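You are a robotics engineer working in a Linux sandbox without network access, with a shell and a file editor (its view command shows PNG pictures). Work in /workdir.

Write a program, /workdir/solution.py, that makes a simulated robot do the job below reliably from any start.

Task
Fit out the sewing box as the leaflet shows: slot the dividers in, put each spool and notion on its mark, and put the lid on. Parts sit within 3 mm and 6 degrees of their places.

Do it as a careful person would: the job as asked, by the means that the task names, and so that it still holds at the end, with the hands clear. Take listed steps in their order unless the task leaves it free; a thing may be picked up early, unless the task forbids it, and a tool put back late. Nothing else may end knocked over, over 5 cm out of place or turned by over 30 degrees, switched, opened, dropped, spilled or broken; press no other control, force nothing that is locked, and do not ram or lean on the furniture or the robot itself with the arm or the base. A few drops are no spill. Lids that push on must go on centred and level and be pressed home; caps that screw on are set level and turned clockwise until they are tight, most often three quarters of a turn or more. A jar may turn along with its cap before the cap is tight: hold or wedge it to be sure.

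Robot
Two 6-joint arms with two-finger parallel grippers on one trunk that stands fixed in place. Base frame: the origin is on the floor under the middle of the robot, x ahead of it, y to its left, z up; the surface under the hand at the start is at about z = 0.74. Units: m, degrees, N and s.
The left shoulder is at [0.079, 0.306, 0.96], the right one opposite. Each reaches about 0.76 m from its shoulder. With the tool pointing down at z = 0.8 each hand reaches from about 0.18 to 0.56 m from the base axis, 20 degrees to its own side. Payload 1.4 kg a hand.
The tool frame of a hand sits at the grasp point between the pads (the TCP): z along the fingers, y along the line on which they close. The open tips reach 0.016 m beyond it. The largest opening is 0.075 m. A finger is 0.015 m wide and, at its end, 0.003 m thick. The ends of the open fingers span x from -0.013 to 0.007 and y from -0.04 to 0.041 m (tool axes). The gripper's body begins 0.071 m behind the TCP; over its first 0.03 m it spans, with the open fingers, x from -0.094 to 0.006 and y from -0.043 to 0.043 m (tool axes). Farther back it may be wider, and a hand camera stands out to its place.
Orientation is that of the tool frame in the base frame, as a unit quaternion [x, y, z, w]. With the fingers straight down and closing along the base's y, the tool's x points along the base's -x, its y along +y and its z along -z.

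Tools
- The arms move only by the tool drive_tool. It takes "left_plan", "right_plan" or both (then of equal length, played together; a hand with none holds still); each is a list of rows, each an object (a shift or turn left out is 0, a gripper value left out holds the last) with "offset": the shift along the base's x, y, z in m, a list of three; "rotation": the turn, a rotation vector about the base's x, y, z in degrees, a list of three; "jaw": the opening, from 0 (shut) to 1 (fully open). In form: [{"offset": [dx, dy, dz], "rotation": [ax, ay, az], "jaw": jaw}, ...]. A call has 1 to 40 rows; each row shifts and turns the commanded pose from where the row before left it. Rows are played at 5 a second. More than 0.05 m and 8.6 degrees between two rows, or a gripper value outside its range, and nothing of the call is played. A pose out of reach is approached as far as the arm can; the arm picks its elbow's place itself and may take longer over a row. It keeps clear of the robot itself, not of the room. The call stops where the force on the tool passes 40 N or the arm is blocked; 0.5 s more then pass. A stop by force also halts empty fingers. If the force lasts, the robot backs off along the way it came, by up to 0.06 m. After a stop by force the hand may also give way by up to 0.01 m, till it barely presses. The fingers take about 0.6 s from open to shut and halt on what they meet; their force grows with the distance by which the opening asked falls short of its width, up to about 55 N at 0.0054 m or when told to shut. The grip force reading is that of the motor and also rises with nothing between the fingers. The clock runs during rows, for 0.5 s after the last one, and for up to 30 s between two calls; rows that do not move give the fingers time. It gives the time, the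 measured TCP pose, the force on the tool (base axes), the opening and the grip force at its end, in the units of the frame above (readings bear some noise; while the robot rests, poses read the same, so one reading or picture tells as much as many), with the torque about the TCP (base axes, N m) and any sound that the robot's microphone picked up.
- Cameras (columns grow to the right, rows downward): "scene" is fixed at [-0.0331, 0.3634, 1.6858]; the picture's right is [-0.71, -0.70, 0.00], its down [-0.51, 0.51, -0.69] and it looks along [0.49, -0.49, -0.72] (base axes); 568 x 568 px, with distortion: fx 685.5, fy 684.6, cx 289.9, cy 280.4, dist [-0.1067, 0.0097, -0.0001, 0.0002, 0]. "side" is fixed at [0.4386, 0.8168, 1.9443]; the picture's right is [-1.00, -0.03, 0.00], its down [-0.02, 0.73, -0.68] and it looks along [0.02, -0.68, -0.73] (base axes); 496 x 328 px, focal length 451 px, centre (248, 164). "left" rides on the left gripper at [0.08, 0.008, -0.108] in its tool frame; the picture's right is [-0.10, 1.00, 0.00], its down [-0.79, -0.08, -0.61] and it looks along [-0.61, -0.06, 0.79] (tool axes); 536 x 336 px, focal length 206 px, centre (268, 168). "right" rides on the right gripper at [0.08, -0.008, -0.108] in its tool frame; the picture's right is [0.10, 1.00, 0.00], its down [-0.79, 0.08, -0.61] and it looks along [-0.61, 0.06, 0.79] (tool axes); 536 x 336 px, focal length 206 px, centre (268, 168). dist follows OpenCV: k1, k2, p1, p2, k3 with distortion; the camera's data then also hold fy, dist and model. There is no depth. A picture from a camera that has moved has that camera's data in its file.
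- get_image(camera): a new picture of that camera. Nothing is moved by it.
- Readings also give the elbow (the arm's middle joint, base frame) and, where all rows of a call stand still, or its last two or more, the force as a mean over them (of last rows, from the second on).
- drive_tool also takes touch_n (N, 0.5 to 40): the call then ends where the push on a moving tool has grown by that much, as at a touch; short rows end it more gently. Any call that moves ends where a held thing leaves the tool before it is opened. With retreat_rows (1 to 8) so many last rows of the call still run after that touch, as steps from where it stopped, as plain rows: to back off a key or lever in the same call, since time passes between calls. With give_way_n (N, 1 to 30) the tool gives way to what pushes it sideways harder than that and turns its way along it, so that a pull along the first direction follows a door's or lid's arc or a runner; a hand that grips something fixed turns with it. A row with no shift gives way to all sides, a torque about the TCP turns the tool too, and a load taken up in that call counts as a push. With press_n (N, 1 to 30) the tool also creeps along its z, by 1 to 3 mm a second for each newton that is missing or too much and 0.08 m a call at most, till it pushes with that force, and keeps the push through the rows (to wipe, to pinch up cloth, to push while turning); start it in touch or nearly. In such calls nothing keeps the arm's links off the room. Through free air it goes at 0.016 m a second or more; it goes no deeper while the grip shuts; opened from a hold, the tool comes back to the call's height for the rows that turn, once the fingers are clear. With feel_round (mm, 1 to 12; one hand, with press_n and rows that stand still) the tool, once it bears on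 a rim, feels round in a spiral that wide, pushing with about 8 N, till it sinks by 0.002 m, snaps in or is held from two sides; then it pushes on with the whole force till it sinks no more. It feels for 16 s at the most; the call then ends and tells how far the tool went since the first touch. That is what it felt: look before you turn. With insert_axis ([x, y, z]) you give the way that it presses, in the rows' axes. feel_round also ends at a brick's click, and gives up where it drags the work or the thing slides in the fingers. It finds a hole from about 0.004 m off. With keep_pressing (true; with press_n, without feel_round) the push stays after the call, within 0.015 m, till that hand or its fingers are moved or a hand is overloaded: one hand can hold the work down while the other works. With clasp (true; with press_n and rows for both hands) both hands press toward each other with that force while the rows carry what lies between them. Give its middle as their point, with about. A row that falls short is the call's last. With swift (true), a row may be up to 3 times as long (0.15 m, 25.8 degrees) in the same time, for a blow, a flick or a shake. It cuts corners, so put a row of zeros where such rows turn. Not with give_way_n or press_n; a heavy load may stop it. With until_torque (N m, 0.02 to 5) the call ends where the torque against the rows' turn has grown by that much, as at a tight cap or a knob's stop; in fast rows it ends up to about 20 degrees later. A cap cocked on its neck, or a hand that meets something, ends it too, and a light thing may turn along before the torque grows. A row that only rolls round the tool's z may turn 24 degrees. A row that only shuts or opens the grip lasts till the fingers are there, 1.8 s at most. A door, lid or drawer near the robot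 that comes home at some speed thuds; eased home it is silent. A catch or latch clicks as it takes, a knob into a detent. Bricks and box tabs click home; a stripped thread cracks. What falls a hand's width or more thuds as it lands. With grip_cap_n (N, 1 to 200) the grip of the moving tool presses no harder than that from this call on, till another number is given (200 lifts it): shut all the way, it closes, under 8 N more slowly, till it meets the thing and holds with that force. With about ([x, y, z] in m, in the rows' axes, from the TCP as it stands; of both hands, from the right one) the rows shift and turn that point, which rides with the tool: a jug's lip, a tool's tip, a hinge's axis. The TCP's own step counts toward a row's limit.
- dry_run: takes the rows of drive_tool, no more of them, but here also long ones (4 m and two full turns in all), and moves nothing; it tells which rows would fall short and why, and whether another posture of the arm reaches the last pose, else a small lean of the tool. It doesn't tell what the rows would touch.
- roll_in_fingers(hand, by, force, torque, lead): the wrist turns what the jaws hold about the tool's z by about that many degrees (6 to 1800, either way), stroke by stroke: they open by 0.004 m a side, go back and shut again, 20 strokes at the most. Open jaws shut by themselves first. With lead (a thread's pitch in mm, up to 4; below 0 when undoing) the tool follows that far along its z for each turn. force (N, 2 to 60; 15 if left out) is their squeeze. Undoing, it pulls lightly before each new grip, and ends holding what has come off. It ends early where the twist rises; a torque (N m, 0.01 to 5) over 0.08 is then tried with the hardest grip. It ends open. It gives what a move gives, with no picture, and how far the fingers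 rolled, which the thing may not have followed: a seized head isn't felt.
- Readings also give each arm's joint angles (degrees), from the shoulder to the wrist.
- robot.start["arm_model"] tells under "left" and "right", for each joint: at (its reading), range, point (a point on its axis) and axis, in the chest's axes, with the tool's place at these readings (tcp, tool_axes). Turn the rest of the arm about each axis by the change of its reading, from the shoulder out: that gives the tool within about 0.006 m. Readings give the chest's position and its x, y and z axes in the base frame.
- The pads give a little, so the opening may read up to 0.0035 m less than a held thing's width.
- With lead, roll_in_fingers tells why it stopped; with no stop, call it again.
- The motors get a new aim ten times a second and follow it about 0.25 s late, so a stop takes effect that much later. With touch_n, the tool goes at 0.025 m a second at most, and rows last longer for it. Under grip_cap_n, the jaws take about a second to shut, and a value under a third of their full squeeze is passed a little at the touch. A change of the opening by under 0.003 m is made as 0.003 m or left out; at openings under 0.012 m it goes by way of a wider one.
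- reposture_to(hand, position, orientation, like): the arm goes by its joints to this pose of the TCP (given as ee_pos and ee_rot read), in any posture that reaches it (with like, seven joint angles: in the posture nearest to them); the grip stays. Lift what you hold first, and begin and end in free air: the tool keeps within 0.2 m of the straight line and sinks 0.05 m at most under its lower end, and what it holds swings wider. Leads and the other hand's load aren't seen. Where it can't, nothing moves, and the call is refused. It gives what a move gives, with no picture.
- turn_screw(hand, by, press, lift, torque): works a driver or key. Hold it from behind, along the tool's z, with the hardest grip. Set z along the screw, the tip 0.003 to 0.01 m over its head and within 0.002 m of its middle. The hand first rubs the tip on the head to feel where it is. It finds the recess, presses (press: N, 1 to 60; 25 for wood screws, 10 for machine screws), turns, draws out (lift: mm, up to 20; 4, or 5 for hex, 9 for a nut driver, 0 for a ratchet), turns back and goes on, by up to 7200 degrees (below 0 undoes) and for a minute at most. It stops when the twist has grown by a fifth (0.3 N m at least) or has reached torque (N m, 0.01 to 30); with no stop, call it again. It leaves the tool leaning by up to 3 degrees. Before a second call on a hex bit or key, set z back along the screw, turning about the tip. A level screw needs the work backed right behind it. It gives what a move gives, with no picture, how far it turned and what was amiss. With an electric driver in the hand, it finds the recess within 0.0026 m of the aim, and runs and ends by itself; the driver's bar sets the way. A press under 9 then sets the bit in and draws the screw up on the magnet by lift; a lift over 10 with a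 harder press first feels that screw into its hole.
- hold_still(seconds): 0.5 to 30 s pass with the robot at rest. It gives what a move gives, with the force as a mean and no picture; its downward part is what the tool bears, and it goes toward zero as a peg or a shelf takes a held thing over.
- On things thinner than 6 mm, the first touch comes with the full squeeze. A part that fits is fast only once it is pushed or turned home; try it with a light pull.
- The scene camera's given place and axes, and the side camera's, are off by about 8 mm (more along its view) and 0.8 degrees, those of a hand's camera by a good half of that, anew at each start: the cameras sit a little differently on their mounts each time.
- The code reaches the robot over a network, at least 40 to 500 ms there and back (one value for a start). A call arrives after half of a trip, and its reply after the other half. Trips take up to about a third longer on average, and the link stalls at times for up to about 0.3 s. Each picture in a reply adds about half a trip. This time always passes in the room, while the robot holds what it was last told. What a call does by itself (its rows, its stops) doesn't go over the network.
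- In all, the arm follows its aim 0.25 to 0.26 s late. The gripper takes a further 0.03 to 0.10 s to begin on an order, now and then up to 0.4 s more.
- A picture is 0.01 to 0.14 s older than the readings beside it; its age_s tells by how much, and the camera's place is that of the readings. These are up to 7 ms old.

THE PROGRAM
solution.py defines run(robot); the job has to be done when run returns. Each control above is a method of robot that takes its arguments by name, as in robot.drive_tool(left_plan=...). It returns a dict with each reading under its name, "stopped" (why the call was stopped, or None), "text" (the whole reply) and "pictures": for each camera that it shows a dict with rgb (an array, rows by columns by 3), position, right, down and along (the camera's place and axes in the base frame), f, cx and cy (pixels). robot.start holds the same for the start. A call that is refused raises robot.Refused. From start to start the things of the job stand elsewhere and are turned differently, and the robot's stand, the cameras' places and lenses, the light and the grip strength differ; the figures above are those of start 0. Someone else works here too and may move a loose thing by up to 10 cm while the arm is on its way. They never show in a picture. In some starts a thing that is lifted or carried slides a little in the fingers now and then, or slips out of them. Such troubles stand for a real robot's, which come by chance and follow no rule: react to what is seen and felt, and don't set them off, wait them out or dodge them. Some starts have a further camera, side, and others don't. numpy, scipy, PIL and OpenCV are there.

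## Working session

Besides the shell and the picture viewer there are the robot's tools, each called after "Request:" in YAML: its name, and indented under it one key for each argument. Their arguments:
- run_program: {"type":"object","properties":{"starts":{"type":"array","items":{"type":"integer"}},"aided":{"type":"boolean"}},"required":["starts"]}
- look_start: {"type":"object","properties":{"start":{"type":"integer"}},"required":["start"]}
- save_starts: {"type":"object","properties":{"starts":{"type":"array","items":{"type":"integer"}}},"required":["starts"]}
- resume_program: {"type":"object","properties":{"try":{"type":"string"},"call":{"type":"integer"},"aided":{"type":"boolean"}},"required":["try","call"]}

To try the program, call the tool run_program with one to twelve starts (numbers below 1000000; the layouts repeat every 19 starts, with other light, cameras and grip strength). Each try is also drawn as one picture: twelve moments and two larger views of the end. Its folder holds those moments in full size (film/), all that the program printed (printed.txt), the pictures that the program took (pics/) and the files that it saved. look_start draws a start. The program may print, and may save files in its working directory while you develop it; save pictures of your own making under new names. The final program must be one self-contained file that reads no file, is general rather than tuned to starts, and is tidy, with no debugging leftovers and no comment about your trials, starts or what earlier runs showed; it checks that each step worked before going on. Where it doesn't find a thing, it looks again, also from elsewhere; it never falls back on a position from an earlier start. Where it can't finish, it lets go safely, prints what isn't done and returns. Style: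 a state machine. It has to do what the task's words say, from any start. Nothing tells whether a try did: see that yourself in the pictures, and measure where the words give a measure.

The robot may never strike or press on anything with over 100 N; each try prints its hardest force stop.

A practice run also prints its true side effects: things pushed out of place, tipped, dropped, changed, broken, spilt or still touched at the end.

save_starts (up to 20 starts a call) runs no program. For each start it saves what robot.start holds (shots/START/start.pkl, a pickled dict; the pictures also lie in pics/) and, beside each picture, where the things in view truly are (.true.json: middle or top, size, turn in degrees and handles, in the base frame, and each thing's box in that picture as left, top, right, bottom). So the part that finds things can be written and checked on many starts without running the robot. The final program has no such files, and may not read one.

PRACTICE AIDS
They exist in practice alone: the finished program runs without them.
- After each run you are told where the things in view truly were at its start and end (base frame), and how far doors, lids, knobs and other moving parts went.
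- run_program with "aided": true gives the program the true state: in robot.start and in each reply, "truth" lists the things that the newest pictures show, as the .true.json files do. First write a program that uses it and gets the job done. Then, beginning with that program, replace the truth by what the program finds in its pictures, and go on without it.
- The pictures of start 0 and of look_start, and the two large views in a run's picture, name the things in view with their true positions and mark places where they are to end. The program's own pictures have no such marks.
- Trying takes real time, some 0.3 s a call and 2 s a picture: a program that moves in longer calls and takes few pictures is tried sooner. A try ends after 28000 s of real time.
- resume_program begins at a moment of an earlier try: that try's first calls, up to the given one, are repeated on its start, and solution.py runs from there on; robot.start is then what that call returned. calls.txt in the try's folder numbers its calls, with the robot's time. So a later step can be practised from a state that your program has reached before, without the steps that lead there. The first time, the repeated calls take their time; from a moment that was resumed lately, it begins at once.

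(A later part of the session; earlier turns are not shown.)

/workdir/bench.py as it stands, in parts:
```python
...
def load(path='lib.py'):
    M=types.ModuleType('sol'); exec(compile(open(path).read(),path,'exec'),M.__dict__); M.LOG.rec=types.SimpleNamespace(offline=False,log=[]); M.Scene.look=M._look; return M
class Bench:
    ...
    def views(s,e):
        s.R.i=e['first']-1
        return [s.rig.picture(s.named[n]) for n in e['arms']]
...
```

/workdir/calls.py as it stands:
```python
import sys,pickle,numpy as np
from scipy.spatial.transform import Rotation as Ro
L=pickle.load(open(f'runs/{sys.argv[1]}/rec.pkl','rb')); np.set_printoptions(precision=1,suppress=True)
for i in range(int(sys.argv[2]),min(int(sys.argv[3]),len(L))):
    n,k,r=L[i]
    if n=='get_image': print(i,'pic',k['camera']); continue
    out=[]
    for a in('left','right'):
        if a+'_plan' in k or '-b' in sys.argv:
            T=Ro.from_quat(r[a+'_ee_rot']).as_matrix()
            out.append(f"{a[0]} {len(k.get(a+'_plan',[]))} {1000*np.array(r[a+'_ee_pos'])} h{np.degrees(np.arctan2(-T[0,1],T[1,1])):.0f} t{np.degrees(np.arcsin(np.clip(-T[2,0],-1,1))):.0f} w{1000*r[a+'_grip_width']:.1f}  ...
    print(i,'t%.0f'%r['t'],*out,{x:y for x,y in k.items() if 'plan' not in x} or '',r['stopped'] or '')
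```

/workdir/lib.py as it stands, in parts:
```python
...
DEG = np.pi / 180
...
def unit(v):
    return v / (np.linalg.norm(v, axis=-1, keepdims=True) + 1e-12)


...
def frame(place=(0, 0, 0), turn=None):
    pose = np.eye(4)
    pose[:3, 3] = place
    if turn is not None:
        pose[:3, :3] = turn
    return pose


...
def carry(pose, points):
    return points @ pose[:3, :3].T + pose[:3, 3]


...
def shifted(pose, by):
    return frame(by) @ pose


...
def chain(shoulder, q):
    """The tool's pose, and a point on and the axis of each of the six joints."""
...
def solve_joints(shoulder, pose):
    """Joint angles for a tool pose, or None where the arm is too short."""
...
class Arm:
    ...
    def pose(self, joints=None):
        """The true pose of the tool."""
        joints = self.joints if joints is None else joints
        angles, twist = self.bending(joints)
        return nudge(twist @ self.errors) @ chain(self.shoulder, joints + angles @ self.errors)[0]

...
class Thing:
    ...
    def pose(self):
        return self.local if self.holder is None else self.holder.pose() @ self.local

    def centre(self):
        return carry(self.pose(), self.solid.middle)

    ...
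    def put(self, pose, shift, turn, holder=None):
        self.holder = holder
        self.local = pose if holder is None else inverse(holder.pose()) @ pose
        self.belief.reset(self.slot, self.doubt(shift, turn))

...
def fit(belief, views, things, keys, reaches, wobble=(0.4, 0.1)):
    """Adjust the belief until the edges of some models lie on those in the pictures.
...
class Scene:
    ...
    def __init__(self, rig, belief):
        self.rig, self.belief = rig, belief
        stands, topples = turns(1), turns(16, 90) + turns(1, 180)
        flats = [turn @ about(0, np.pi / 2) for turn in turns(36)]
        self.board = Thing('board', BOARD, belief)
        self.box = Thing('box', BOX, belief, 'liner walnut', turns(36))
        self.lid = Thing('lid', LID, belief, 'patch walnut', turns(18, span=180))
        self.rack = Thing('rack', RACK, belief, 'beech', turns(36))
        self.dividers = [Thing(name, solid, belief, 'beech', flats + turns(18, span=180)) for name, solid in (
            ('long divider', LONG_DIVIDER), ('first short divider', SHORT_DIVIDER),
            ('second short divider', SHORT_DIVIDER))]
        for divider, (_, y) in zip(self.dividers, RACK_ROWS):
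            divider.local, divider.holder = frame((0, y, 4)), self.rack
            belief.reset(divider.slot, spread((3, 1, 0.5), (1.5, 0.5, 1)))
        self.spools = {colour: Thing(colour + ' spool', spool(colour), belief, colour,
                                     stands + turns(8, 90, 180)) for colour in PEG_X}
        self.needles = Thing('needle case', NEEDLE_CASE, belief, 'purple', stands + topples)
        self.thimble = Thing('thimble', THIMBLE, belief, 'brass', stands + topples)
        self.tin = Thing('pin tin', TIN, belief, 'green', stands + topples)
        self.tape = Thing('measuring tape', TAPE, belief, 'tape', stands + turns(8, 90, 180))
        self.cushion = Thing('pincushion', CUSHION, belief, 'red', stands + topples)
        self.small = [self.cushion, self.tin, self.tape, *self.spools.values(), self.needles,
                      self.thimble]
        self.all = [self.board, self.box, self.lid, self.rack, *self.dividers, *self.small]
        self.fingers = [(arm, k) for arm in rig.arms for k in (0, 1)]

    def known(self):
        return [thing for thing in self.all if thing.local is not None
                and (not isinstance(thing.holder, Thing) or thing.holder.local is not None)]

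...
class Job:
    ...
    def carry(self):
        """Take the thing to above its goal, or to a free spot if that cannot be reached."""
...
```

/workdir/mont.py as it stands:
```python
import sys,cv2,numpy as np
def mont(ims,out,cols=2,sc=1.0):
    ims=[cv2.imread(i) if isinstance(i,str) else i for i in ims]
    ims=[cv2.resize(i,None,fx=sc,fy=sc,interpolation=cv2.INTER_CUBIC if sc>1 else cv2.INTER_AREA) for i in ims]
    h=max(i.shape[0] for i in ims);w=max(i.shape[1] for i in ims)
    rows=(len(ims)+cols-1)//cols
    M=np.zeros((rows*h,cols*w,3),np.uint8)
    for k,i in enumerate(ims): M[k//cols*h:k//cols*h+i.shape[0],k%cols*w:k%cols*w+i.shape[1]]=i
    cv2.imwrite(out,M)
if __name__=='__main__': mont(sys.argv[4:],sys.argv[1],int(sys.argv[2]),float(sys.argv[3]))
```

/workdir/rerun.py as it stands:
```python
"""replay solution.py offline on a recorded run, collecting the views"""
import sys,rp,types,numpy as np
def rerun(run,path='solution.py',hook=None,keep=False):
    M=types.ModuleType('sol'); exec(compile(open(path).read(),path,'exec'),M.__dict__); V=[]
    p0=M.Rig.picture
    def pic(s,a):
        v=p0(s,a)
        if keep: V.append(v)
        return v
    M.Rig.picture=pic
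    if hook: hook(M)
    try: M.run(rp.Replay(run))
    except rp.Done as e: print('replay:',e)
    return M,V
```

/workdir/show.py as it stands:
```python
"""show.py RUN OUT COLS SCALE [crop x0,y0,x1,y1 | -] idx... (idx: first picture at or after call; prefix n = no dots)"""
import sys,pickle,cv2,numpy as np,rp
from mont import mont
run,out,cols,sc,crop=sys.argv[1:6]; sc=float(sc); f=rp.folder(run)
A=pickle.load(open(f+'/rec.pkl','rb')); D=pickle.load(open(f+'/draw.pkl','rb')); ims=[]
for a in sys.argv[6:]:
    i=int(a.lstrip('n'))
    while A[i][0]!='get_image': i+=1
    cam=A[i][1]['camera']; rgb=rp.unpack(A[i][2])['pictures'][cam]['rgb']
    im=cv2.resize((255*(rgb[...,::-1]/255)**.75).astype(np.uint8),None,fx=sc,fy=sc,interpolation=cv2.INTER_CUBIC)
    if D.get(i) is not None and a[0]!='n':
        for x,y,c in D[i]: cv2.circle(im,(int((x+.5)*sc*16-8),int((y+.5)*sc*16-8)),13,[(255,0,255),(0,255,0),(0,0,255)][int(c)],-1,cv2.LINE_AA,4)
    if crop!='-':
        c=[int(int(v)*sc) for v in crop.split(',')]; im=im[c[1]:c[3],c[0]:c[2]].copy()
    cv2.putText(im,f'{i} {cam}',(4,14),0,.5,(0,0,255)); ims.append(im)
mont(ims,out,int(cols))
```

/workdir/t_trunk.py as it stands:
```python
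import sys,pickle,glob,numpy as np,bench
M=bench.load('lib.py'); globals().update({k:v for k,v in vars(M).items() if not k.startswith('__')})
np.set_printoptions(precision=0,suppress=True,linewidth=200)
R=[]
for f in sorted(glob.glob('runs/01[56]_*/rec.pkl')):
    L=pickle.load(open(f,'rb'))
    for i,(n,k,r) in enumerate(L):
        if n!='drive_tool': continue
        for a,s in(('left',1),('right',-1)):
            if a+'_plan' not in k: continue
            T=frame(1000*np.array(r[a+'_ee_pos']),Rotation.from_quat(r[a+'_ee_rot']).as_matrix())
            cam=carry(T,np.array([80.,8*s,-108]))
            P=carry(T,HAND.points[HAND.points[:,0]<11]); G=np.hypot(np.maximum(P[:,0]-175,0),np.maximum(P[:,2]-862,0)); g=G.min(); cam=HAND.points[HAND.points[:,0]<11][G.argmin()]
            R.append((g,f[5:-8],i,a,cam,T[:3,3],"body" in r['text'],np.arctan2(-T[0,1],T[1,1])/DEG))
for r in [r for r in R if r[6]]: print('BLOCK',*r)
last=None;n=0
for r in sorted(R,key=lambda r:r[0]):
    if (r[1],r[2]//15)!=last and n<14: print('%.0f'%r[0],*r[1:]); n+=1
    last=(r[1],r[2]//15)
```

View /workdir/v/a.png

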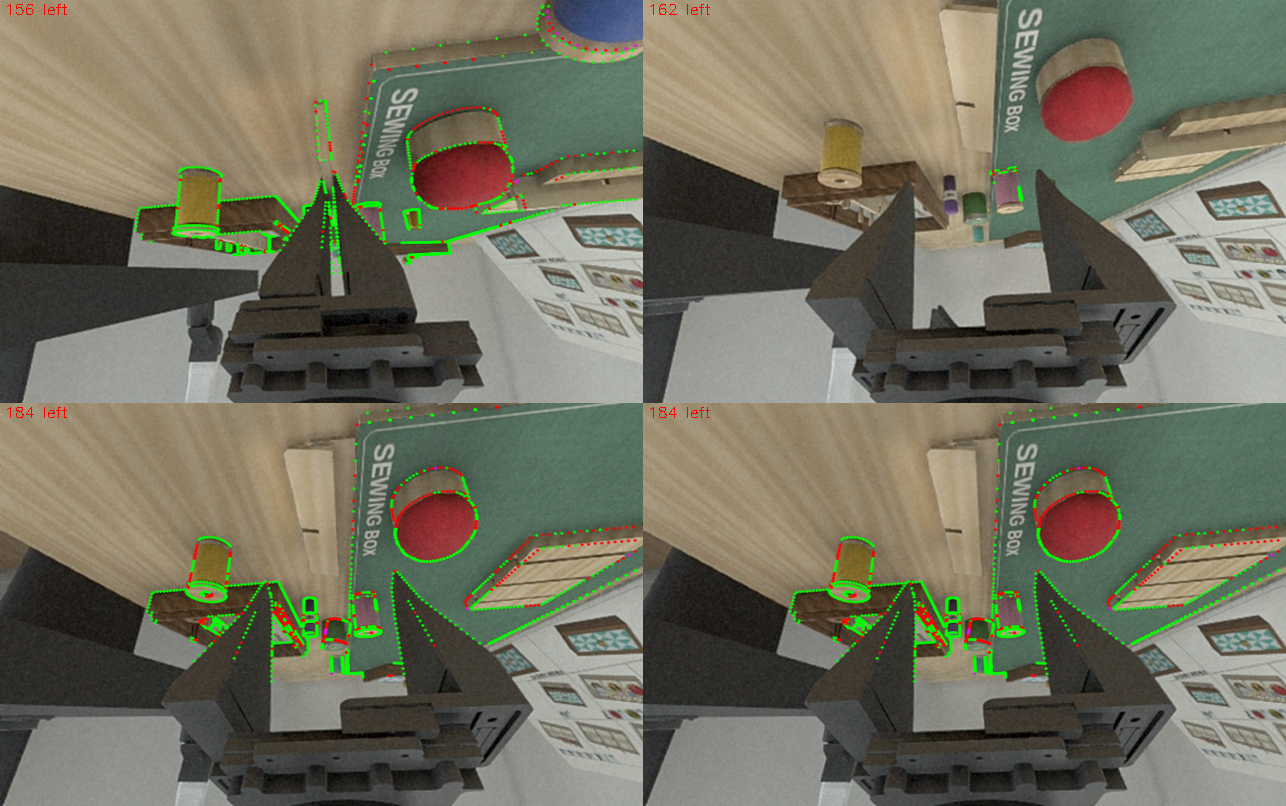

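```bash
cd /workdir; export OMP_NUM_THREADS=1 OPENBLAS_NUM_THREADS=1; sed -i "s/01\[56\]_/01[5-9]_/" t_trunk.py; python - <<'EOF'
import pickle,numpy as np,re
from scipy.spatial.transform import Rotation as Ro
for run in ('017_start13','017_start12'):
  L=pickle.load(open(f'runs/{run}/rec.pkl','rb')); n=0
  for i,(nm,k,r) in enumerate(L):
    x=[l for l in r['text'].split('\n') if 'out of reach' in l or 'leant' in l]
    if x:
        a='left' if 'left' in x[0] else 'right'; T=Ro.from_quat(r[a+'_ee_rot']).as_matrix(); n+=1
        if n%3==1 or run[-1]=='2': print(run,i,a,np.round(1000*np.array(r[a+'_ee_pos'])),'h%.0f t%.0f'%(np.degrees(np.arctan2(-T[0,1],T[1,1])),np.degrees(np.arcsin(-T[2,0]))),r[a+'_elbow'],r[a+'_joint angles'],x[0][-75:])
EOF
sed -n '/^\[489 /,$p' runs/017_start13/log.txt | grep -E 'plan' | cut -c1-120;  sed -n '/^\[320 /,/CHECK/p' runs/017_start12/log.txt | cut -c1-120; python calls.py 017_start12 332 342
```

```text
017_start13 527 right [248.  86. 778.] h0 t0 [0.174, -0.1111, 1.1319] [58.8, 49.4, 0.0, 81.2, 48.4, 89.7, 58.8] w 3: the arm would meet the robot's body; short by 0.005 m and 0.0 degrees)
017_start13 593 right [247.  86. 778.] h0 t7 [0.1619, -0.1159, 1.1431] [61.1, 46.2, 0.0, 86.0, 43.6, 95.3, 60.8] w 2: the arm would meet the robot's body; short by 0.005 m and 1.0 degrees)
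017_start13 617 right [246.  86. 780.] h-0 t14 [0.149, -0.12, 1.152] [63.7, 43.3, 0.0, 90.5, 39.4, 101.8, 63.2] w 1: the arm would meet the robot's body; short by 0.006 m and 0.0 degrees)
017_start12 335 left [420. 226. 790.] h-91 t-49 [0.2741, 0.1621, 1.081] [32.8, 62.6, 0.0, 77.9, 68.6, 131.1, -45.8] the left forearm leant on something, up to 9 N
017_start12 336 left [423. 225. 789.] h-91 t-49 [0.274, 0.162, 1.0799] [32.8, 62.9, 0.0, 77.4, 68.4, 131.4, -45.9] the left forearm leant on something, up to 7 N
017_start12 337 left [423. 225. 789.] h-91 t-49 [0.274, 0.162, 1.0799] [32.8, 62.9, 0.0, 77.4, 68.3, 131.4, -46.0] the left forearm leant on something, up to 5 N
017_start12 1014 right [524. -66. 826.] h104 t44 [0.3062, -0.2231, 1.0749] [17.4, 64.1, 0.0, 45.4, 68.2, 45.8, -84.8] (row 1: the arm would meet the other arm; short by 0.005 m and 1.0 degrees)
   plan pincushion final 0.92 ('right', 62, array([ 0.,  0., 29.]), 0)
   plan pincushion final inf None
   plan pincushion spot inf None
   plan pincushion final inf None
   plan pincushion spot inf None
[320 t=719] CHOOSE 
   plan pink spool spot 1.32 ('left', 44.8, array([-4.6, -0. ,  4.2]), 130)
[320 t=719] APPROACH pink spool
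     look [('pink spool', 77, 0.82)]
     look [('pink spool', 69, 0.88)]
     look [('pink spool', 67, 0.82)]
[326 t=730] GRASP pink spool
   grasp miss [0.5 0.9 0.6]
   width 27.7 28.8 21.4
     look [('pink spool', 55, 0.93)]
[330 t=738] CARRY pink spool
[331 t=746] SET_DOWN pink spool
     look [('pink spool', 54, 0.98)]
     look [('pink spool', 57, 1.0)]
   !! ['the left forearm leant on something, up to 9 N']
   !! ['the left forearm leant on something, up to 7 N']
[336 t=754] RELEASE pink spool
   !! ['the left forearm leant on something, up to 5 N']
[340 t=762] CHECK pink spool
332 pic left
333 t750 l 11 [419.9 225.6 796.3] h-91 t-49 w27.7 F[ 0.  -0.1  0.3]  
334 pic left
335 t752 l 5 [420.5 226.  789.6] h-91 t-49 w27.7 F[-1.1 -0.3  0.8]  
336 t754 l 4 [422.9 225.4 788.8] h-91 t-49 w27.7 F[-0.4  0.7  0.3]  
337 t756 l 4 [423.  225.2 788.7] h-91 t-49 w42.7 F[-0.7 -0.6  1.4] {'grip_cap_n': 200} 
338 t758 l 10 [422.7 225.6 805.8] h-91 t-49 w42.7 F[ 1.6 -0.5  0. ]  
339 t761 l 7 [423.2 225.9 833.7] h-91 t-49 w42.7 F[ 0.  -0.2 -0.1]  
340 t762 l 4 [423.2 225.6 834. ] h-91 t-49 w74.7 F[ 0.1 -0.4 -0.4] {'grip_cap_n': 200} 
341 pic left
```

```bash
cd /workdir; export OMP_NUM_THREADS=1; python show.py 017_start12 v/a.png 2 1.2 - n334 n341 n344 n346 2>&1 | tail -1; ls runs/017_start12/film/
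```

```text
00_0s.png
01_82s.png
02_140s.png
03_263s.png
04_416s.png
05_641s.png
06_932s.png
07_1147s.png
08_1412s.png
09_1843s.png
10_2274s.png
11_2733s.png
```

View /workdir/v/a.png

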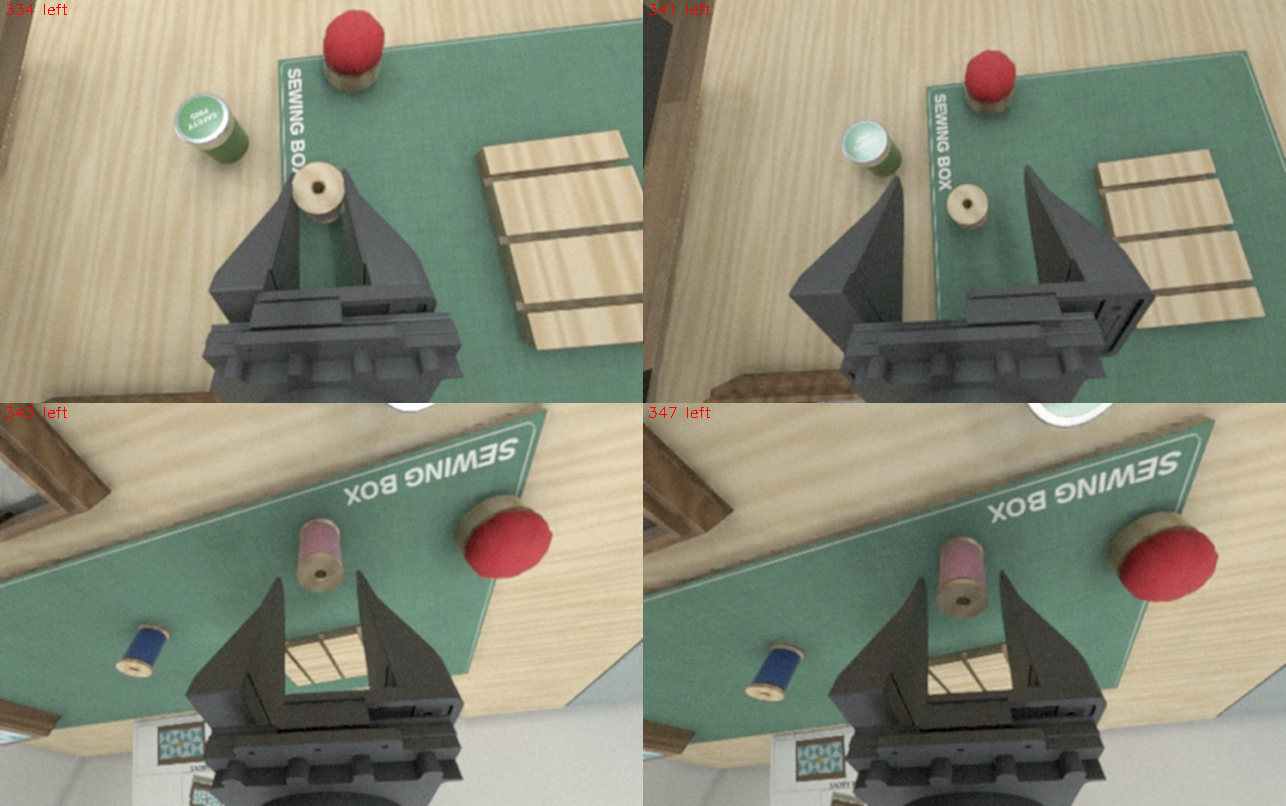

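```bash
cd /workdir; export OMP_NUM_THREADS=1; grep -l leant runs/*/log.txt; python - <<'EOF'
import pickle,glob,numpy as np
from scipy.spatial.transform import Rotation as Ro
np.set_printoptions(precision=0,suppress=True)
R=[]
for f in sorted(glob.glob('runs/01[5-9]_*/rec.pkl')):
  L=pickle.load(open(f,'rb'))
  for i,(nm,k,r) in enumerate(L):
    if nm!='drive_tool': continue
    for a in('left','right'):
        if a+'_plan' in k:
            T=Ro.from_quat(r[a+'_ee_rot']).as_matrix(); p=1000*np.array(r[a+'_ee_pos']); t=np.degrees(np.arcsin(-T[2,0]))
            if t<-42: R.append(((p+T@[-94,0,-71])[2]-48*abs(T[2,1]),f[5:-8],i,a,p,t,np.array(r[a+'_joint angles'])[[0,1,3,4,5,6]],'leant' in r['text']))
seen=set()
for r in sorted(R,key=lambda r:r[0]):
    if (r[1],r[2]//12) not in seen and len(seen)<12: seen.add((r[1],r[2]//12)); print('%.0f'%r[0],*r[1:5],'%.0f'%r[5],*r[6:])
EOF
```

```text
runs/017_start12/log.txt
744 015_start0 335 right [ 332. -266.  772.] -49 [-24.  47. 119.  38.  46.  52.] False
745 015_start0 336 right [ 333. -265.  773.] -49 [-24.  47. 119.  38.  46.  52.] False
745 016_start3 266 left [417. 242. 783.] -52 [-16.  55.  99.  45.  39.  57.] False
748 016_start3 315 left [339. 181. 782.] -51 [-3. 56. 98. 59. 48. 37.] False
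748 015_start1 862 right [ 318. -159.  780.] -49 [ -3.  38. 137.   6.  40.  78.] False
749 015_start1 864 right [ 317. -160.  781.] -49 [ -4.  38. 137.   6.  40.  78.] False
750 016_start17 347 right [ 321. -263.  783.] -53 [-25.  47. 121.  41.  44.  52.] False
750 016_start17 348 right [ 322. -263.  783.] -53 [-25.  47. 121.  41.  43.  52.] False
750 017_start13 334 left [350. 183. 783.] -52 [-4. 58. 95. 62. 48. 46.] False
750 016_start4 295 left [366. 206. 784.] -52 [-12.  46. 120.  28.  39.  76.] False
751 017_start18 194 left [309. 182. 788.] -55 [ -4.  54. 105.  60.  48.  42.] False
751 017_start15 329 left [416. 324. 780.] -51 [-27.  61.  87.  61.  46.  51.] False
```

```bash
cd /workdir; export OMP_NUM_THREADS=1; cat > t_self.py <<'EOF'
import sys,pickle,glob,numpy as np,bench
M=bench.load('lib.py'); globals().update({k:v for k,v in vars(M).items() if not k.startswith('__')})
np.set_printoptions(precision=0,suppress=True,linewidth=200)
R=[]
for f in sorted(glob.glob('runs/01[5-9]_*/rec.pkl')):
    L=pickle.load(open(f,'rb'))
    for i,(n,k,r) in enumerate(L):
        if n!='drive_tool': continue
        for a,s in(('left',1),('right',-1)):
            if a+'_plan' not in k: continue
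            T=frame(1000*np.array(r[a+'_ee_pos']),Rotation.from_quat(r[a+'_ee_rot']).as_matrix()); sh=np.array([60,300.*s,960]); q=solve_joints(sh,T)
            if q is None: continue
            _,P,A=chain(sh,q); seg=P[2]+np.linspace(0,1,30)[:,None]*(P[3]-P[2])
            cam=carry(T,np.array([95.,8*s,-120])); d=np.linalg.norm(seg-cam,axis=1).min()
            R.append((d,f[5:-8],i,a,q/DEG,'leant' in r['text'],P[3],P[4]))
for r in R:
    if r[5]: print('LEANT %.0f'%r[0],*r[1:])
seen=set()
for r in sorted(R,key=lambda r:r[0]):
    if (r[1],r[2]//15) not in seen and len(seen)<6: seen.add((r[1],r[2]//15)); print('%.0f'%r[0],*r[1:6])
print('lowest wrists'); seen=set()
for r in sorted(R,key=lambda r:r[7][2]):
    if (r[1],r[2]//15) not in seen and len(seen)<5: seen.add((r[1],r[2]//15)); print(*r[1:])
EOF
python t_self.py
```

```text
LEANT 121 017_start12 335 left [-33.  63.  78.  69. -41.  46.] True [444.  53. 931.] [414.  72. 866.]
LEANT 121 017_start12 336 left [-33.  63.  77.  68. -41.  46.] True [445.  52. 930.] [415.  71. 865.]
LEANT 121 017_start12 337 left [-33.  63.  77.  68. -41.  46.] True [445.  52. 930.] [415.  71. 865.]
90 016_start3 733 left [-50.  45.  56.  88.   5.  -7.] False
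90 016_start3 797 left [-50.  45.  56.  88.   5.  -7.] False
90 016_start3 765 left [-50.  45.  56.  88.   5.  -7.] False
95 017_start15 218 left [-50.  44.  56.  87.   4. -14.] False
104 017_start12 1195 left [-51.  44.  58.  84.   2. -16.] False
104 017_start12 1055 left [-51.  44.  58.  84.   2. -16.] False
lowest wrists
015_start0 335 right [-24.  47. 119.  38. -44.  52.] False [ 362. -433.  915.] [ 334. -420.  847.]
016_start3 266 left [ 16.  55.  99.  45.  51. -57.] False [444. 408. 918.] [421. 402. 848.]
016_start17 347 right [-25.  47. 121.  41. -46.  52.] False [ 353. -438.  913.] [ 320. -422.  848.]
017_start18 194 left [  4.  54. 105.  60.  42. -42.] False [437. 324. 906.] [391. 321. 849.]
017_start13 333 left [  3.  58.  95.  62.  42. -46.] False [468. 325. 910.] [426. 322. 849.]
```

```bash
cd /workdir; export OMP_NUM_THREADS=1; cat > t_self.py <<'EOF'
import sys,pickle,glob,numpy as np,bench
M=bench.load('lib.py'); globals().update({k:v for k,v in vars(M).items() if not k.startswith('__')})
np.set_printoptions(precision=0,suppress=True,linewidth=200)
R=[]
for f in sorted(glob.glob('runs/01[5-9]_*/rec.pkl')):
    L=pickle.load(open(f,'rb'))
    for i,(n,k,r) in enumerate(L):
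        if n!='drive_tool': continue
        for a,s in(('left',1),('right',-1)):
            if a+'_plan' not in k: continue
            T=frame(1000*np.array(r[a+'_ee_pos']),Rotation.from_quat(r[a+'_ee_rot']).as_matrix()); sh=np.array([60,300.*s,960]); q=solve_joints(sh,T)
            if q is None: continue
            _,P,A=chain(sh,q)
            R.append((-s*q[0]/DEG,f[5:-8],i,a,q/DEG,"robot's body" in r['text'],T[:3,3],P[3],P[4],carry(T,np.array([80.,0,-108]))))
for b in(True,False):
  seen=set()
  for r in sorted(R,key=lambda r:(-(r[0]>55)*1000+r[6][2]) if not b else 0):
    if r[5]==b and (r[1],r[2]//20) not in seen and len(seen)<13: seen.add((r[1],r[2]//20)); print(*r[1:])
EOF
python t_self.py
```

```text
016_start16 639 right [ 65.  47.  82.  44.  -9. -77.] True [265. 111. 784.] [ 243.  101. 1029.] [247. 109. 955.] [339.  46. 876.]
016_start16 673 right [ 65.  46.  82.  46. -10. -79.] True [262. 110. 796.] [ 243.   99. 1041.] [246. 107. 967.] [340.  47. 886.]
017_start13 527 right [59. 49. 81. 48. -0. 59.] True [248.  86. 778.] [ 290.   81. 1018.] [291.  82. 944.] [167.  83. 885.]
017_start13 565 right [60. 47. 84. 45.  3. 60.] True [249.  88. 778.] [ 277.   79. 1021.] [279.  83. 947.] [160.  85. 879.]
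017_start13 593 right [61. 46. 86. 43.  5. 61.] True [247.  86. 778.] [ 269.   78. 1022.] [272.  83. 949.] [155.  84. 876.]
017_start13 611 right [63. 44. 89. 39. 10. 63.] True [251.  90. 780.] [ 254.   76. 1025.] [258.  84. 952.] [150.  87. 868.]Traceback (most recent call last):
  File "/workdir/t_self.py", line 17, in <module>
    for r in sorted(R,key=lambda r:(-(r[0]>55)*1000+r[6][2]) if not b else 0):
             ~~~~~~^^^^^^^^^^^^^^^^^^^^^^^^^^^^^^^^^^^^^^^^^^^^^^^^^^^^^^^^^^
  File "/workdir/t_self.py", line 17, in <lambda>
    for r in sorted(R,key=lambda r:(-(r[0]>55)*1000+r[6][2]) if not b else 0):
                                    ^^^^^^^^^^
TypeError: The numpy boolean negative, the `-` operator, is not supported, use the `~` operator or the logical_not function instead.
```

```bash
cd /workdir; export OMP_NUM_THREADS=1; sed -i 's/(-(r\[0\]>55)\*1000+r\[6\]\[2\]) if not b else 0/-(r[0]+r[4][1]+r[4][2]*0.5)*(r[0]>48)/; s/for b in(True,False)/for b in(False,)/' t_self.py; python t_self.py
```

```text
015_start0 1376 right [64. 61. 61. 33.  5.  7.] False [306. 196. 776.] [ 271.  142. 1011.] [285. 171. 945.] [238.  98. 838.]
016_start16 56 right [ 65.  37. 105.  27.  -4. -23.] False [227.  43. 769.] [ 219.   42. 1014.] [225.  54. 941.] [223. -56. 860.]
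017_start13 629 right [ 66.  42.  93.  31.  -2. -23.] False [245.  89. 781.] [ 228.   78. 1025.] [235.  93. 953.] [238. -14. 867.]
015_start0 39 right [ 65.  31. 114.  23.  -2. -26.] False [221.  22. 775.] [ 204.   16. 1019.] [211.  30. 947.] [219. -79. 864.]
015_start1 793 right [ 65.  54.  68.  43.  -3. -16.] False [271. 145. 792.] [ 260.  129. 1036.] [268. 146. 964.] [253.  42. 876.]
017_start18 171 left [-59.  38. 112.   6. -36. -49.] False [336. -29. 768.] [242.  -7. 988.] [257. -33. 921.] [204. -26. 794.]
017_start9 512 left [-62.  43.  95.  42.  -2.  27.] False [257. -14. 769.] [ 254.  -60. 1009.] [254. -60. 935.] [252.  64. 878.]
017_start13 616 right [64. 43. 91. 39. 12. 63.] False [246.  86. 780.] [ 246.   76. 1025.] [249.  84. 952.] [143.  85. 866.]
015_start0 445 right [ 65.  44.  85.  36.  -1. -12.] False [254. 108. 796.] [ 239.   92. 1040.] [247. 110. 968.] [227.   6. 881.]
015_start1 820 right [ 62.  44.  92.  23. -11. -32.] False [272. 113. 774.] [ 256.   67. 1014.] [268.  89. 944.] [281.  -2. 843.]
016_start4 59 right [ 63.  36. 107.  29.  -3. -25.] False [236.  24. 772.] [ 229.   30. 1016.] [234.  40. 943.] [232. -72. 865.]
016_start4 60 right [ 63.  36. 107.  28.  -4. -25.] False [235.  24. 772.] [ 229.   29. 1016.] [234.  39. 943.] [231. -73. 865.]
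015_start1 97 right [ 63.  35. 108.  19. -10. -32.] False [238.  61. 776.] [ 225.   26. 1017.] [236.  45. 947.] [248. -50. 850.]
```

```bash
cd /workdir; export OMP_NUM_THREADS=1 OPENBLAS_NUM_THREADS=1; cat bench.py; cat bench_make.py | head -40; cat b_show.py; (python bench_make.py 017_start12 >/dev/null 2>&1; echo done12) 
```

```text
import pickle,rp,numpy as np,copy,types
def load(path='lib.py'):
    M=types.ModuleType('sol'); exec(compile(open(path).read(),path,'exec'),M.__dict__); M.LOG.rec=types.SimpleNamespace(offline=False,log=[]); M.Scene.look=M._look; return M
class Bench:
    def __init__(s,M,run):
        s.M=M; s.run=run; s.R=rp.Replay(run); s.E=pickle.load(open(f'/workdir/v/bench_{run}.pkl','rb')); s.job=M.Job(s.R); s.scene=s.job.scene; s.rig=s.job.rig
        s.named={t.name:t for t in s.scene.all+s.rig.arms}; s.scene.rack.solid=M.RACK
    def set(s,e,when='before'):
        d=e[when]; s.scene.belief.cov=d['cov'].copy()
        for a,x in zip(s.rig.arms,d['arms']):
            a.errors,a.mount,a.joints,a.width,a.held,a.force=x['errors'],x['mount'],x['joints'],x['width'],s.named.get(x['held']),x['force']
        for n,(l,h) in d['things'].items(): s.named[n].local,s.named[n].holder=l,s.named.get(h)
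        s.R.i=e['first']-1
        return [s.named[n] for n in e['arms']],[s.named[n] for n in e['focus']]
    def views(s,e):
        s.R.i=e['first']-1
        return [s.rig.picture(s.named[n]) for n in e['arms']]
    def at(s,i): return [e for e in s.E if e['first']<=i][-1]
"""bench_make.py RUN: replay with the run's own program and save the belief before and after each look"""
import sys,pickle,io,contextlib,numpy as np,rp,time
from rerun import rerun
run=sys.argv[1]; out=[]
def dump(s):
    b=s.belief
    return dict(cov=b.cov.astype(np.float64).copy(),arms=[dict(errors=a.errors.copy(),mount=a.mount.copy(),joints=a.joints.copy(),width=a.width,held=a.held and a.held.name,force=a.force) for a in s.rig.arms],
      things={t.name:(None if t.local is None else t.local.copy(),t.holder and t.holder.name) for t in s.all})
def hook(M):
    l0=M.Scene.look
    def look(s,arms,focus=()):
        e=dict(before=dump(s),focus=[t.name for t in focus],first=s.rig.robot.i+1,arms=[a.name for a in arms],state=[l for l in M.LOG.lines if l.startswith('[')][-1]); 
        V=l0(s,arms,focus); e['after']=dump(s); e['wobble']=[v.wobble for v in V]; out.append(e); return V
    M.Scene.look=look
t=time.time()
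with contextlib.redirect_stdout(io.StringIO()):
    try: rerun(run,rp.folder(run)+'/solution.py',hook)
    except Exception as e: pass
pickle.dump(out,open(f'v/bench_{run}.pkl','wb')); print(run,len(out),out[-1]['state'],'%.0fs'%(time.time()-t))
"""b_show.py LIB RUN OUT COLS SIZE name:idx ... refit and draw around a thing"""
import sys,bench,numpy as np,cv2
from mont import mont
def draw(M,v,t,size,dots=True):
    px=v.project(M.carry(t.pose(),t.solid.points)); px=np.clip(px,0,v.size); c=(px.min(0)+px.max(0))/2; r=min(max(np.ptp(px,axis=0).max()/2+15,40),168); c=np.clip(c,r,v.size-r); sc=size/(2*r)
    A=np.array([[sc,0,-(c[0]-r)*sc],[0,sc,-(c[1]-r)*sc]])
    im=cv2.warpAffine((255*(v.rgb[...,::-1]/255)**.75).astype(np.uint8),A,(size,size),flags=cv2.INTER_CUBIC)
    for key,e in v.matched.items():
        if key not in v.placed or not dots: continue
        for i,p in enumerate(v.project(M.carry(v.placed[key][1],e['local']))):
            col=(255,0,255) if e['weight'][i]==0 else (0,255,0) if abs(e['miss'][i])<.8 else (0,0,255)
            cv2.circle(im,tuple(((A@np.r_[p,1])*16).astype(int)),22 if key is t else 10,col,-1,cv2.LINE_AA,4)
    return im
if __name__=='__main__':
    M=bench.load(sys.argv[1]); B=bench.Bench(M,sys.argv[2]); ims=[]
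    for a in sys.argv[6:]:
        e=B.at(int(a)); arms,focus=B.set(e); V=B.views(e); k=B.scene.known(); q=M.fit(B.scene.belief,V,k,k+B.scene.fingers,(8,5,3,2))
        for v in V:
            im=draw(M,v,focus[0],int(sys.argv[5])); cv2.putText(im,'%d %.0f %.2f'%(e['first'],*q[focus[0]]),(4,14),0,.5,(0,0,255)); ims.append(im)
    mont(ims,sys.argv[3],int(sys.argv[4]))
done12
```

```bash
cd /workdir; export OMP_NUM_THREADS=1 OPENBLAS_NUM_THREADS=1; (python bench_make.py 017_start14 & python bench_make.py 017_start15; wait); sed -n '/^\[540 /,/^\[691 /p' runs/017_start12/log.txt | grep -E "misfit pincu|seen|REVIEW|CHECK|follow pinc|GRASP" | cut -c1-100 | head -40; python b_show.py lib.py 017_start12 v/a.png 4 320 542 547 552 594 595 623 626 628
```

```text
017_start15 177 [674 t=1304] CHECK pincushion 155s
017_start14 208 [759 t=1790] CHECK lid 181s
[547 t=1181] GRASP pincushion
   seen [ 1.5 -0.6 56.1  1.5 -0.6 56.1] [ 0.7 -0.7 -0.7]
   seen [ 0.2 -1.3 32.2  0.2 -1.3 32.2] [ 0.4 -0.4 -0.5]
   seen [ 0.6 -0.1 17.5  0.6 -0.1 17.5] [-0.4  0.6  0.2]
   seen [-0.9  0.2  3.6 -0.9  0.2  3.6] [-0.4 -0.3  1.8]
   seen [-1.4 -0.1  3.5 -1.4 -0.1  3.5] [ 0.5 -0.1  1.4]
   seen [-1.6 -0.7  3.8 -1.6 -0.7  3.8] [-0.8  1.6  4.3]
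   seen [-2.2 -1.1  3.8 -2.2 -1.1  3.8] [-1.2  1.8  8.4]
   seen [ 0.4 -1.7 31.9  0.4 -1.7 31.9] [-0.6 -0.7  0.2]
   seen [-1.2 -0.2 17.5 -1.2 -0.2 17.5] [-0.3  0.7 -0.6]
   seen [ 0.5 -0.3  4.3  0.5 -0.3  4.3] [ 0.8 -0.1  2.6]
   seen [ 0.8 -0.1  3.2  0.8 -0.1  3.2] [-0.5 -0.1  3.6]
   seen [ 0.5 -0.3  3.5  0.5 -0.3  3.5] [-0.2 -0.4  5.6]
   seen [ 0.6 -0.3  2.7  0.6 -0.3  2.7] [0.9 1.5 8.2]
[594 t=1274] CHECK pincushion
   misfit pincushion [ 0.8 -2.6  1.1] 1.2 deg 70.8
[601 t=1286] GRASP pincushion
   seen [-1.5 -1.5 58.  -1.5 -1.5 58. ] [ 0.1 -0.9 -0.1]
   seen [-0.5  0.6 34.8 -0.5  0.6 34.8] [-0.3 -0.1 -0.4]
   seen [ 0.1  0.7 18.2  0.1  0.7 18.2] [-1.5 -0.3  0.1]
   seen [ 0.3 -1.4  2.4  0.3 -1.4  2.4] [-1.   1.2  2.3]
   seen [-0.9 -0.8  2.1 -0.9 -0.8  2.1] [1.3 0.  4.2]
[623 t=1329] CHECK pincushion
     follow pincushion 122 0.54 [  1.7 785.7 927.7]
     follow pincushion 122 0.56 [  1.7 785.7 934.9]
   misfit pincushion [-0.9  0.4  0. ] 0.0 deg -80.1
[624 t=1329] REVIEW pincushion
     follow pincushion 120 0.81 [   3.4 1494.7 1512.9]
   misfit pincushion [-1.  -2.4  2.4] 7.0 deg -79.9
[635 t=1369] GRASP pincushion
   seen [-3.6 -0.5 52.4 -3.6 -0.5 52.4] [-0.9  0.3 -0.2]
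   seen [-0.9 -0.1 33.9 -0.9 -0.1 33.9] [ 0.4  0.4 -1.7]
   seen [-1.2 -0.4 17.3 -1.2 -0.4 17.3] [-0.9  0.3 -1.2]
   seen [-0.7  1.1  2.2 -0.7  1.1  2.2] [ 0.7 -0.1  3.5]
   seen [0.2 0.3 2.1 0.2 0.3 2.1] [-0.4 -0.8  5.4]
[663 t=1422] CHECK pincushion
   misfit pincushion [-0.1 -2.2  1.3] 0.7 deg 60.3
[670 t=1434] GRASP pincushion
   seen [ 0.9 -1.5 54.3  0.9 -1.5 54.3] [-0.7  0.3 -0.4]
   seen [-1.5 -1.3 32.1 -1.5 -1.3 32.1] [-0.1  0.3  0.3]
```

View /workdir/v/a.png

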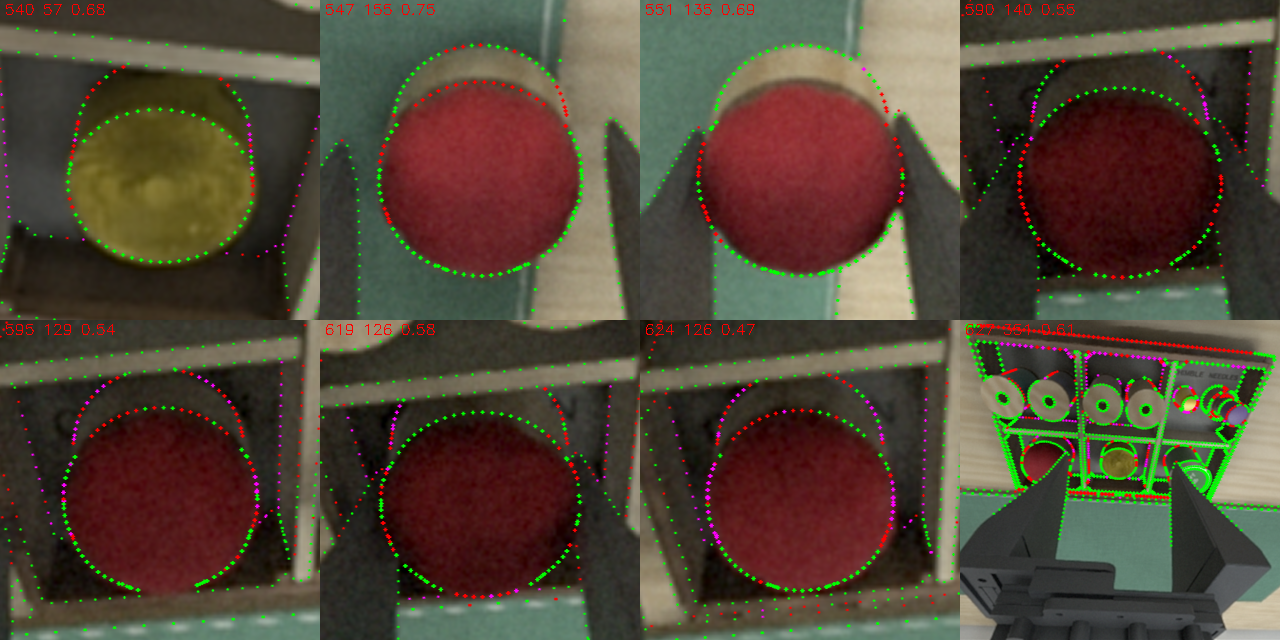

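```bash
cd /workdir; export OMP_NUM_THREADS=1 OPENBLAS_NUM_THREADS=1; (python bench_make.py 017_start18; python bench_make.py 016_start4; python bench_make.py 016_start17) & (python bench_make.py 017_start9; python bench_make.py 016_start3; python bench_make.py 016_start16); wait; ls runs/017_start14/ | head -20
```

```text
017_start18 153 [558 t=1114] CHECK lid 121s
017_start9 270 [974 t=2124] APPROACH lid 233s
016_start4 163 [587 t=1210] CHECK lid 123s
016_start17 193 [688 t=1324] CHECK lid 142s
016_start3 209 [706 t=1407] APPROACH lid 172s
Still running in the background as job /tmp/bash_jobs.1000/e621e33e2c63 (pid 7262).
```

```bash
cd /workdir; export OMP_NUM_THREADS=1 OPENBLAS_NUM_THREADS=1; cat > b_rest.py <<'EOF'
import sys,bench,numpy as np
M=bench.load('lib.py'); globals().update({k:v for k,v in vars(M).items() if not k.startswith('__')})
np.set_printoptions(precision=1,suppress=True,linewidth=200,sign=' ',floatmode='fixed')
for run in sys.argv[1:]:
    B=bench.Bench(M,run); sc=B.scene; P=B.job.planner; rows={}
    for n,e in enumerate(B.E):
        if 'CHECK' in e['state'] and e['focus'][0] in('pincushion','measuring tape','pin tin') and len(e['focus'])==2:
            (arm,),(t,box)=B.set(B.E[n-1],'after'); seat=lambda:(box.pose()@P.seats[t].pose)
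            off=lambda:t.centre()-carry(seat(),t.solid.middle)
            raw=off(); s=unit(t.centre()-(arm.pose()@arm.mount)[:3,3]); cor=raw+s*raw[2]/-s[2]; F=arm.force[2]
            h=unit(s[:2]); R=np.array([[h[0],h[1],0],[-h[1],h[0],0],[0,0,1]])
            B.set(e,'after'); chk=off()
            B.set(e); p=t.pose(); t.put(shifted(seat(),off()*(1,1,0)),(2,2,.05),.05,box); V=B.views(e); k=sc.known(); q=fit(sc.belief,V,k,k+sc.fingers,(8,5,3,2)); lev=off()
            print(run[4:],t.name[:7],'F%.0f'%F,'raw',R@raw,'ray',(R@cor)[:2],'chk',R@chk,'level',(R@lev)[:2],'%.2f'%q[t][1],'base',lev[:2])
EOF
python b_rest.py 016_start4 017_start14 017_start15 017_start18 017_start9 017_start12 016_start3 016_start17 015_start0 | cut -c1-140
```

```text
start4 pin tin F4 raw [ 0.5  1.3 -0.3] ray [ 0.2  1.3] chk [-0.7  1.2 -0.2] level [-1.1  1.5] 0.88 base [-1.8  0.5]
start4 measuri F3 raw [-0.2  0.7  2.4] ray [ 1.5  0.7] chk [ 0.4  0.4  0.0] level [ 0.4  0.4] 0.67 base [ 0.4  0.5]
start4 pincush F3 raw [-0.4  0.7  1.5] ray [ 0.4  0.7] chk [ 0.4 -0.1 -0.0] level [ 0.3 -0.1] 0.58 base [ 0.3 -0.1]
start14 pin tin F3 raw [-0.5 -0.0  0.2] ray [-0.3 -0.0] chk [-0.7  0.0 -0.2] level [-1.0  0.1] 0.84 base [-0.7 -0.7]
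start14 measuri F4 raw [ 0.9 -0.3  2.2] ray [ 2.5 -0.3] chk [ 1.9 -0.4 -0.1] level [ 1.9 -0.5] 0.74 base [ 0.2  1.9]
start14 measuri F3 raw [ 0.3 -0.0  1.8] ray [ 2.1 -0.0] chk [ 1.3 -0.2  0.2] level [ 1.5 -0.3] 0.78 base [ 0.1  1.5]
start14 pincush F2 raw [-0.8 -0.3  2.6] ray [ 0.5 -0.3] chk [ 0.2 -0.1  2.2] level [ 0.6 -0.2] 0.47 base [ 0.6 -0.3]
start14 pincush F7 raw [ 0.1 -1.0  1.5] ray [ 0.8 -1.0] chk [ 0.1 -0.6  2.5] level [ 0.4 -0.8] 0.41 base [ 0.3 -0.8]
start14 pincush F8 raw [-1.2  0.2  0.7] ray [-0.8  0.2] chk [-0.2 -0.7  0.4] level [-0.0 -0.8] 0.54 base [-0.1 -0.8]
start15 pin tin F2 raw [-0.6 -0.8  0.2] ray [-0.4 -0.8] chk [-0.8 -0.9  0.1] level [-0.8 -0.9] 0.88 base [-1.2 -0.0]
start15 measuri F4 raw [-0.0  0.5  2.4] ray [ 2.4  0.5] chk [ 1.4  0.5  0.6] level [ 2.0  0.5] 0.76 base [ 2.0  0.6]
start15 pincush F6 raw [ 0.7  0.1  3.0] ray [ 2.2  0.1] chk [ 3.4 -0.2  0.4] level [ 3.7 -0.1] 0.52 base [ 3.6 -0.5]
start15 pincush F5 raw [-1.4  0.7  1.8] ray [-0.3  0.7] chk [ 0.4  0.9  0.3] level [ 0.7  1.0] 0.61 base [ 0.6  1.0]
start18 pin tin F4 raw [ 0.3 -0.4 -0.2] ray [ 0.1 -0.4] chk [-0.1 -0.2 -0.3] level [-0.6 -0.2] 0.82 base [-0.2 -0.6]
start18 measuri F4 raw [ 0.2  1.0  2.6] ray [ 2.0  1.0] chk [ 1.1  1.2  0.0] level [ 1.3  1.1] 0.62 base [ 1.2  1.2]
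start18 pincush F3 raw [ 1.4  0.0  2.6] ray [ 2.8  0.0] chk [ 1.4  0.0  0.0] level [ 1.2 -0.2] 0.48 base [ 1.2 -0.3]
start9 pin tin F2 raw [ 0.4  0.1  0.5] ray [ 0.7  0.1] chk [ 0.7  0.3  0.4] level [ 0.4  0.2] 0.71 base [ 0.3  0.3]
start9 measuri F2 raw [ 0.5  0.7  2.8] ray [ 2.4  0.7] chk [ 1.2  0.8 -0.0] level [ 1.2  0.7] 0.87 base [ 0.6 -1.3]
start9 pincush F7 raw [-0.6 -1.1  0.8] ray [-0.1 -1.1] chk [-0.6 -1.1  0.0] level [ 0.0 -1.7] 0.42 base [-0.2 -1.7]
start12 pin tin F2 raw [ 0.6  0.6 -0.0] ray [ 0.6  0.6] chk [ 0.2  0.3  0.2] level [ 0.2  0.4] 0.83 base [ 0.5  0.1]
start12 measuri F3 raw [-0.4  1.5  2.0] ray [ 1.7  1.5] chk [ 0.6  0.8  0.4] level [ 0.9  0.7] 0.65 base [ 0.9  0.8]
start12 pincush F8 raw [ 1.3 -0.2  2.7] ray [ 3.5 -0.2] chk [ 2.5  1.1  1.1] level [ 3.8  1.1] 0.60 base [ 3.9  0.8]
start12 pincush F4 raw [-0.3 -1.0  2.1] ray [ 1.5 -1.0] chk [-0.3 -1.0  0.0] level [ 2.9 -1.1] 0.55 base [ 2.8 -1.3]
start12 pincush F5 raw [ 0.8  0.1  2.1] ray [ 3.4  0.1] chk [ 2.2 -0.3  1.3] level [ 4.0 -0.5] 0.58 base [ 4.0 -0.3]
start12 pincush F4 raw [-0.1  0.9  2.7] ray [ 2.7  0.9] chk [ 1.8  0.6  1.3] level [ 3.3  0.4] 0.54 base [ 3.3  0.6]
start12 pincush F4 raw [ 0.7  0.1  2.4] ray [ 4.0  0.1] chk [ 2.5 -0.5  0.3] level [ 2.8 -0.5] 0.67 base [ 2.5 -1.3]
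start12 pincush F7 raw [ 0.0 -0.1  2.4] ray [ 2.5 -0.1] chk [ 1.5 -1.4  0.7] level [ 2.3 -1.6] 0.57 base [ 2.4 -1.4]
start12 pincush F3 raw [ 0.1  0.8  2.2] ray [ 2.8  0.8] chk [ 1.6  0.6  1.2] level [ 3.3  0.3] 0.56 base [ 3.3  0.5]
start12 pincush F5 raw [ 0.7 -0.1  1.8] ray [ 3.5 -0.1] chk [ 2.0 -0.4  1.2] level [ 3.5 -0.5] 0.45 base [ 3.4  0.6]
start12 pincush F6 raw [ 0.3  0.9  2.9] ray [ 3.3  0.9] chk [ 0.3  0.9  0.0] level [ 3.2 -0.0] 0.48 base [ 3.2  0.1]
start3 pin tin F2 raw [ 0.5  0.3  0.0] ray [ 0.6  0.3] chk [ 1.6  0.9  0.0] level [ 1.5  1.3] 0.88 base [ 0.5  1.9]
start3 pin tin F2 raw [ 0.2  0.2 -0.0] ray [ 0.2  0.2] chk [-0.0  0.2 -0.0] level [-0.1  0.2] 0.85 base [-0.0  0.2]
start3 measuri F4 raw [ 0.3 -0.2  2.7] ray [ 3.0 -0.2] chk [ 3.4  0.7  0.5] level [ 3.7  0.6] 0.70 base [ 3.6  0.9]
start3 measuri F2 raw [ 1.4  0.4  1.9] ray [ 3.3  0.4] chk [ 2.5  0.8  0.3] level [ 3.0  0.8] 0.70 base [ 3.0  0.7]
start3 measuri F4 raw [ 0.2  0.4  2.1] ray [ 2.4  0.4] chk [ 1.6  0.7  0.2] level [ 1.7  0.7] 0.69 base [ 1.7  0.6]
start3 pincush F2 raw [ 0.0 -0.0  0.8] ray [ 0.7 -0.0] chk [ 1.0 -0.1  0.1] level [ 1.1 -0.2] 0.58 base [ 1.1 -0.1]
start17 pin tin F4 raw [ 1.1 -0.2 -0.4] ray [ 0.7 -0.2] chk [ 0.7 -0.2 -0.2] level [ 0.6 -0.3] 0.95 base [ 0.4  0.5]
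start17 measuri F3 raw [-0.1 -0.6  2.0] ray [ 1.3 -0.6] chk [ 0.9 -0.3  0.0] level [ 1.0 -0.3] 0.71 base [ 0.3  1.0]
start17 pincush F3 raw [ 0.4  0.4  2.6] ray [ 1.9  0.4] chk [-0.4  0.2 -0.0] level [-0.5  0.1] 0.57 base [-0.5  0.1]
start0 pin tin F3 raw [ 0.3  0.2  0.0] ray [ 0.3  0.2] chk [ 0.0  0.2  0.1] level [ 0.0  0.3] 0.89 base [-0.2  0.2]
start0 measuri F10 raw [ 1.4  1.2  1.2] ray [ 3.0  1.2] chk [ 2.5  1.0  0.6] level [ 3.0  0.8] 0.75 base [ 2.6  1.7]
start0 measuri F1 raw [ 0.2 -0.9  0.9] ray [ 1.4 -0.9] chk [ 0.4 -1.1  0.3] level [ 0.4 -1.0] 0.68 base [ 1.0  0.5]
start0 pincush F2 raw [ 0.4  0.5 -0.3] ray [ 0.1  0.5] chk [-0.2  0.1 -0.3] level [-0.4  0.2] 0.71 base [-0.4  0.2]
```

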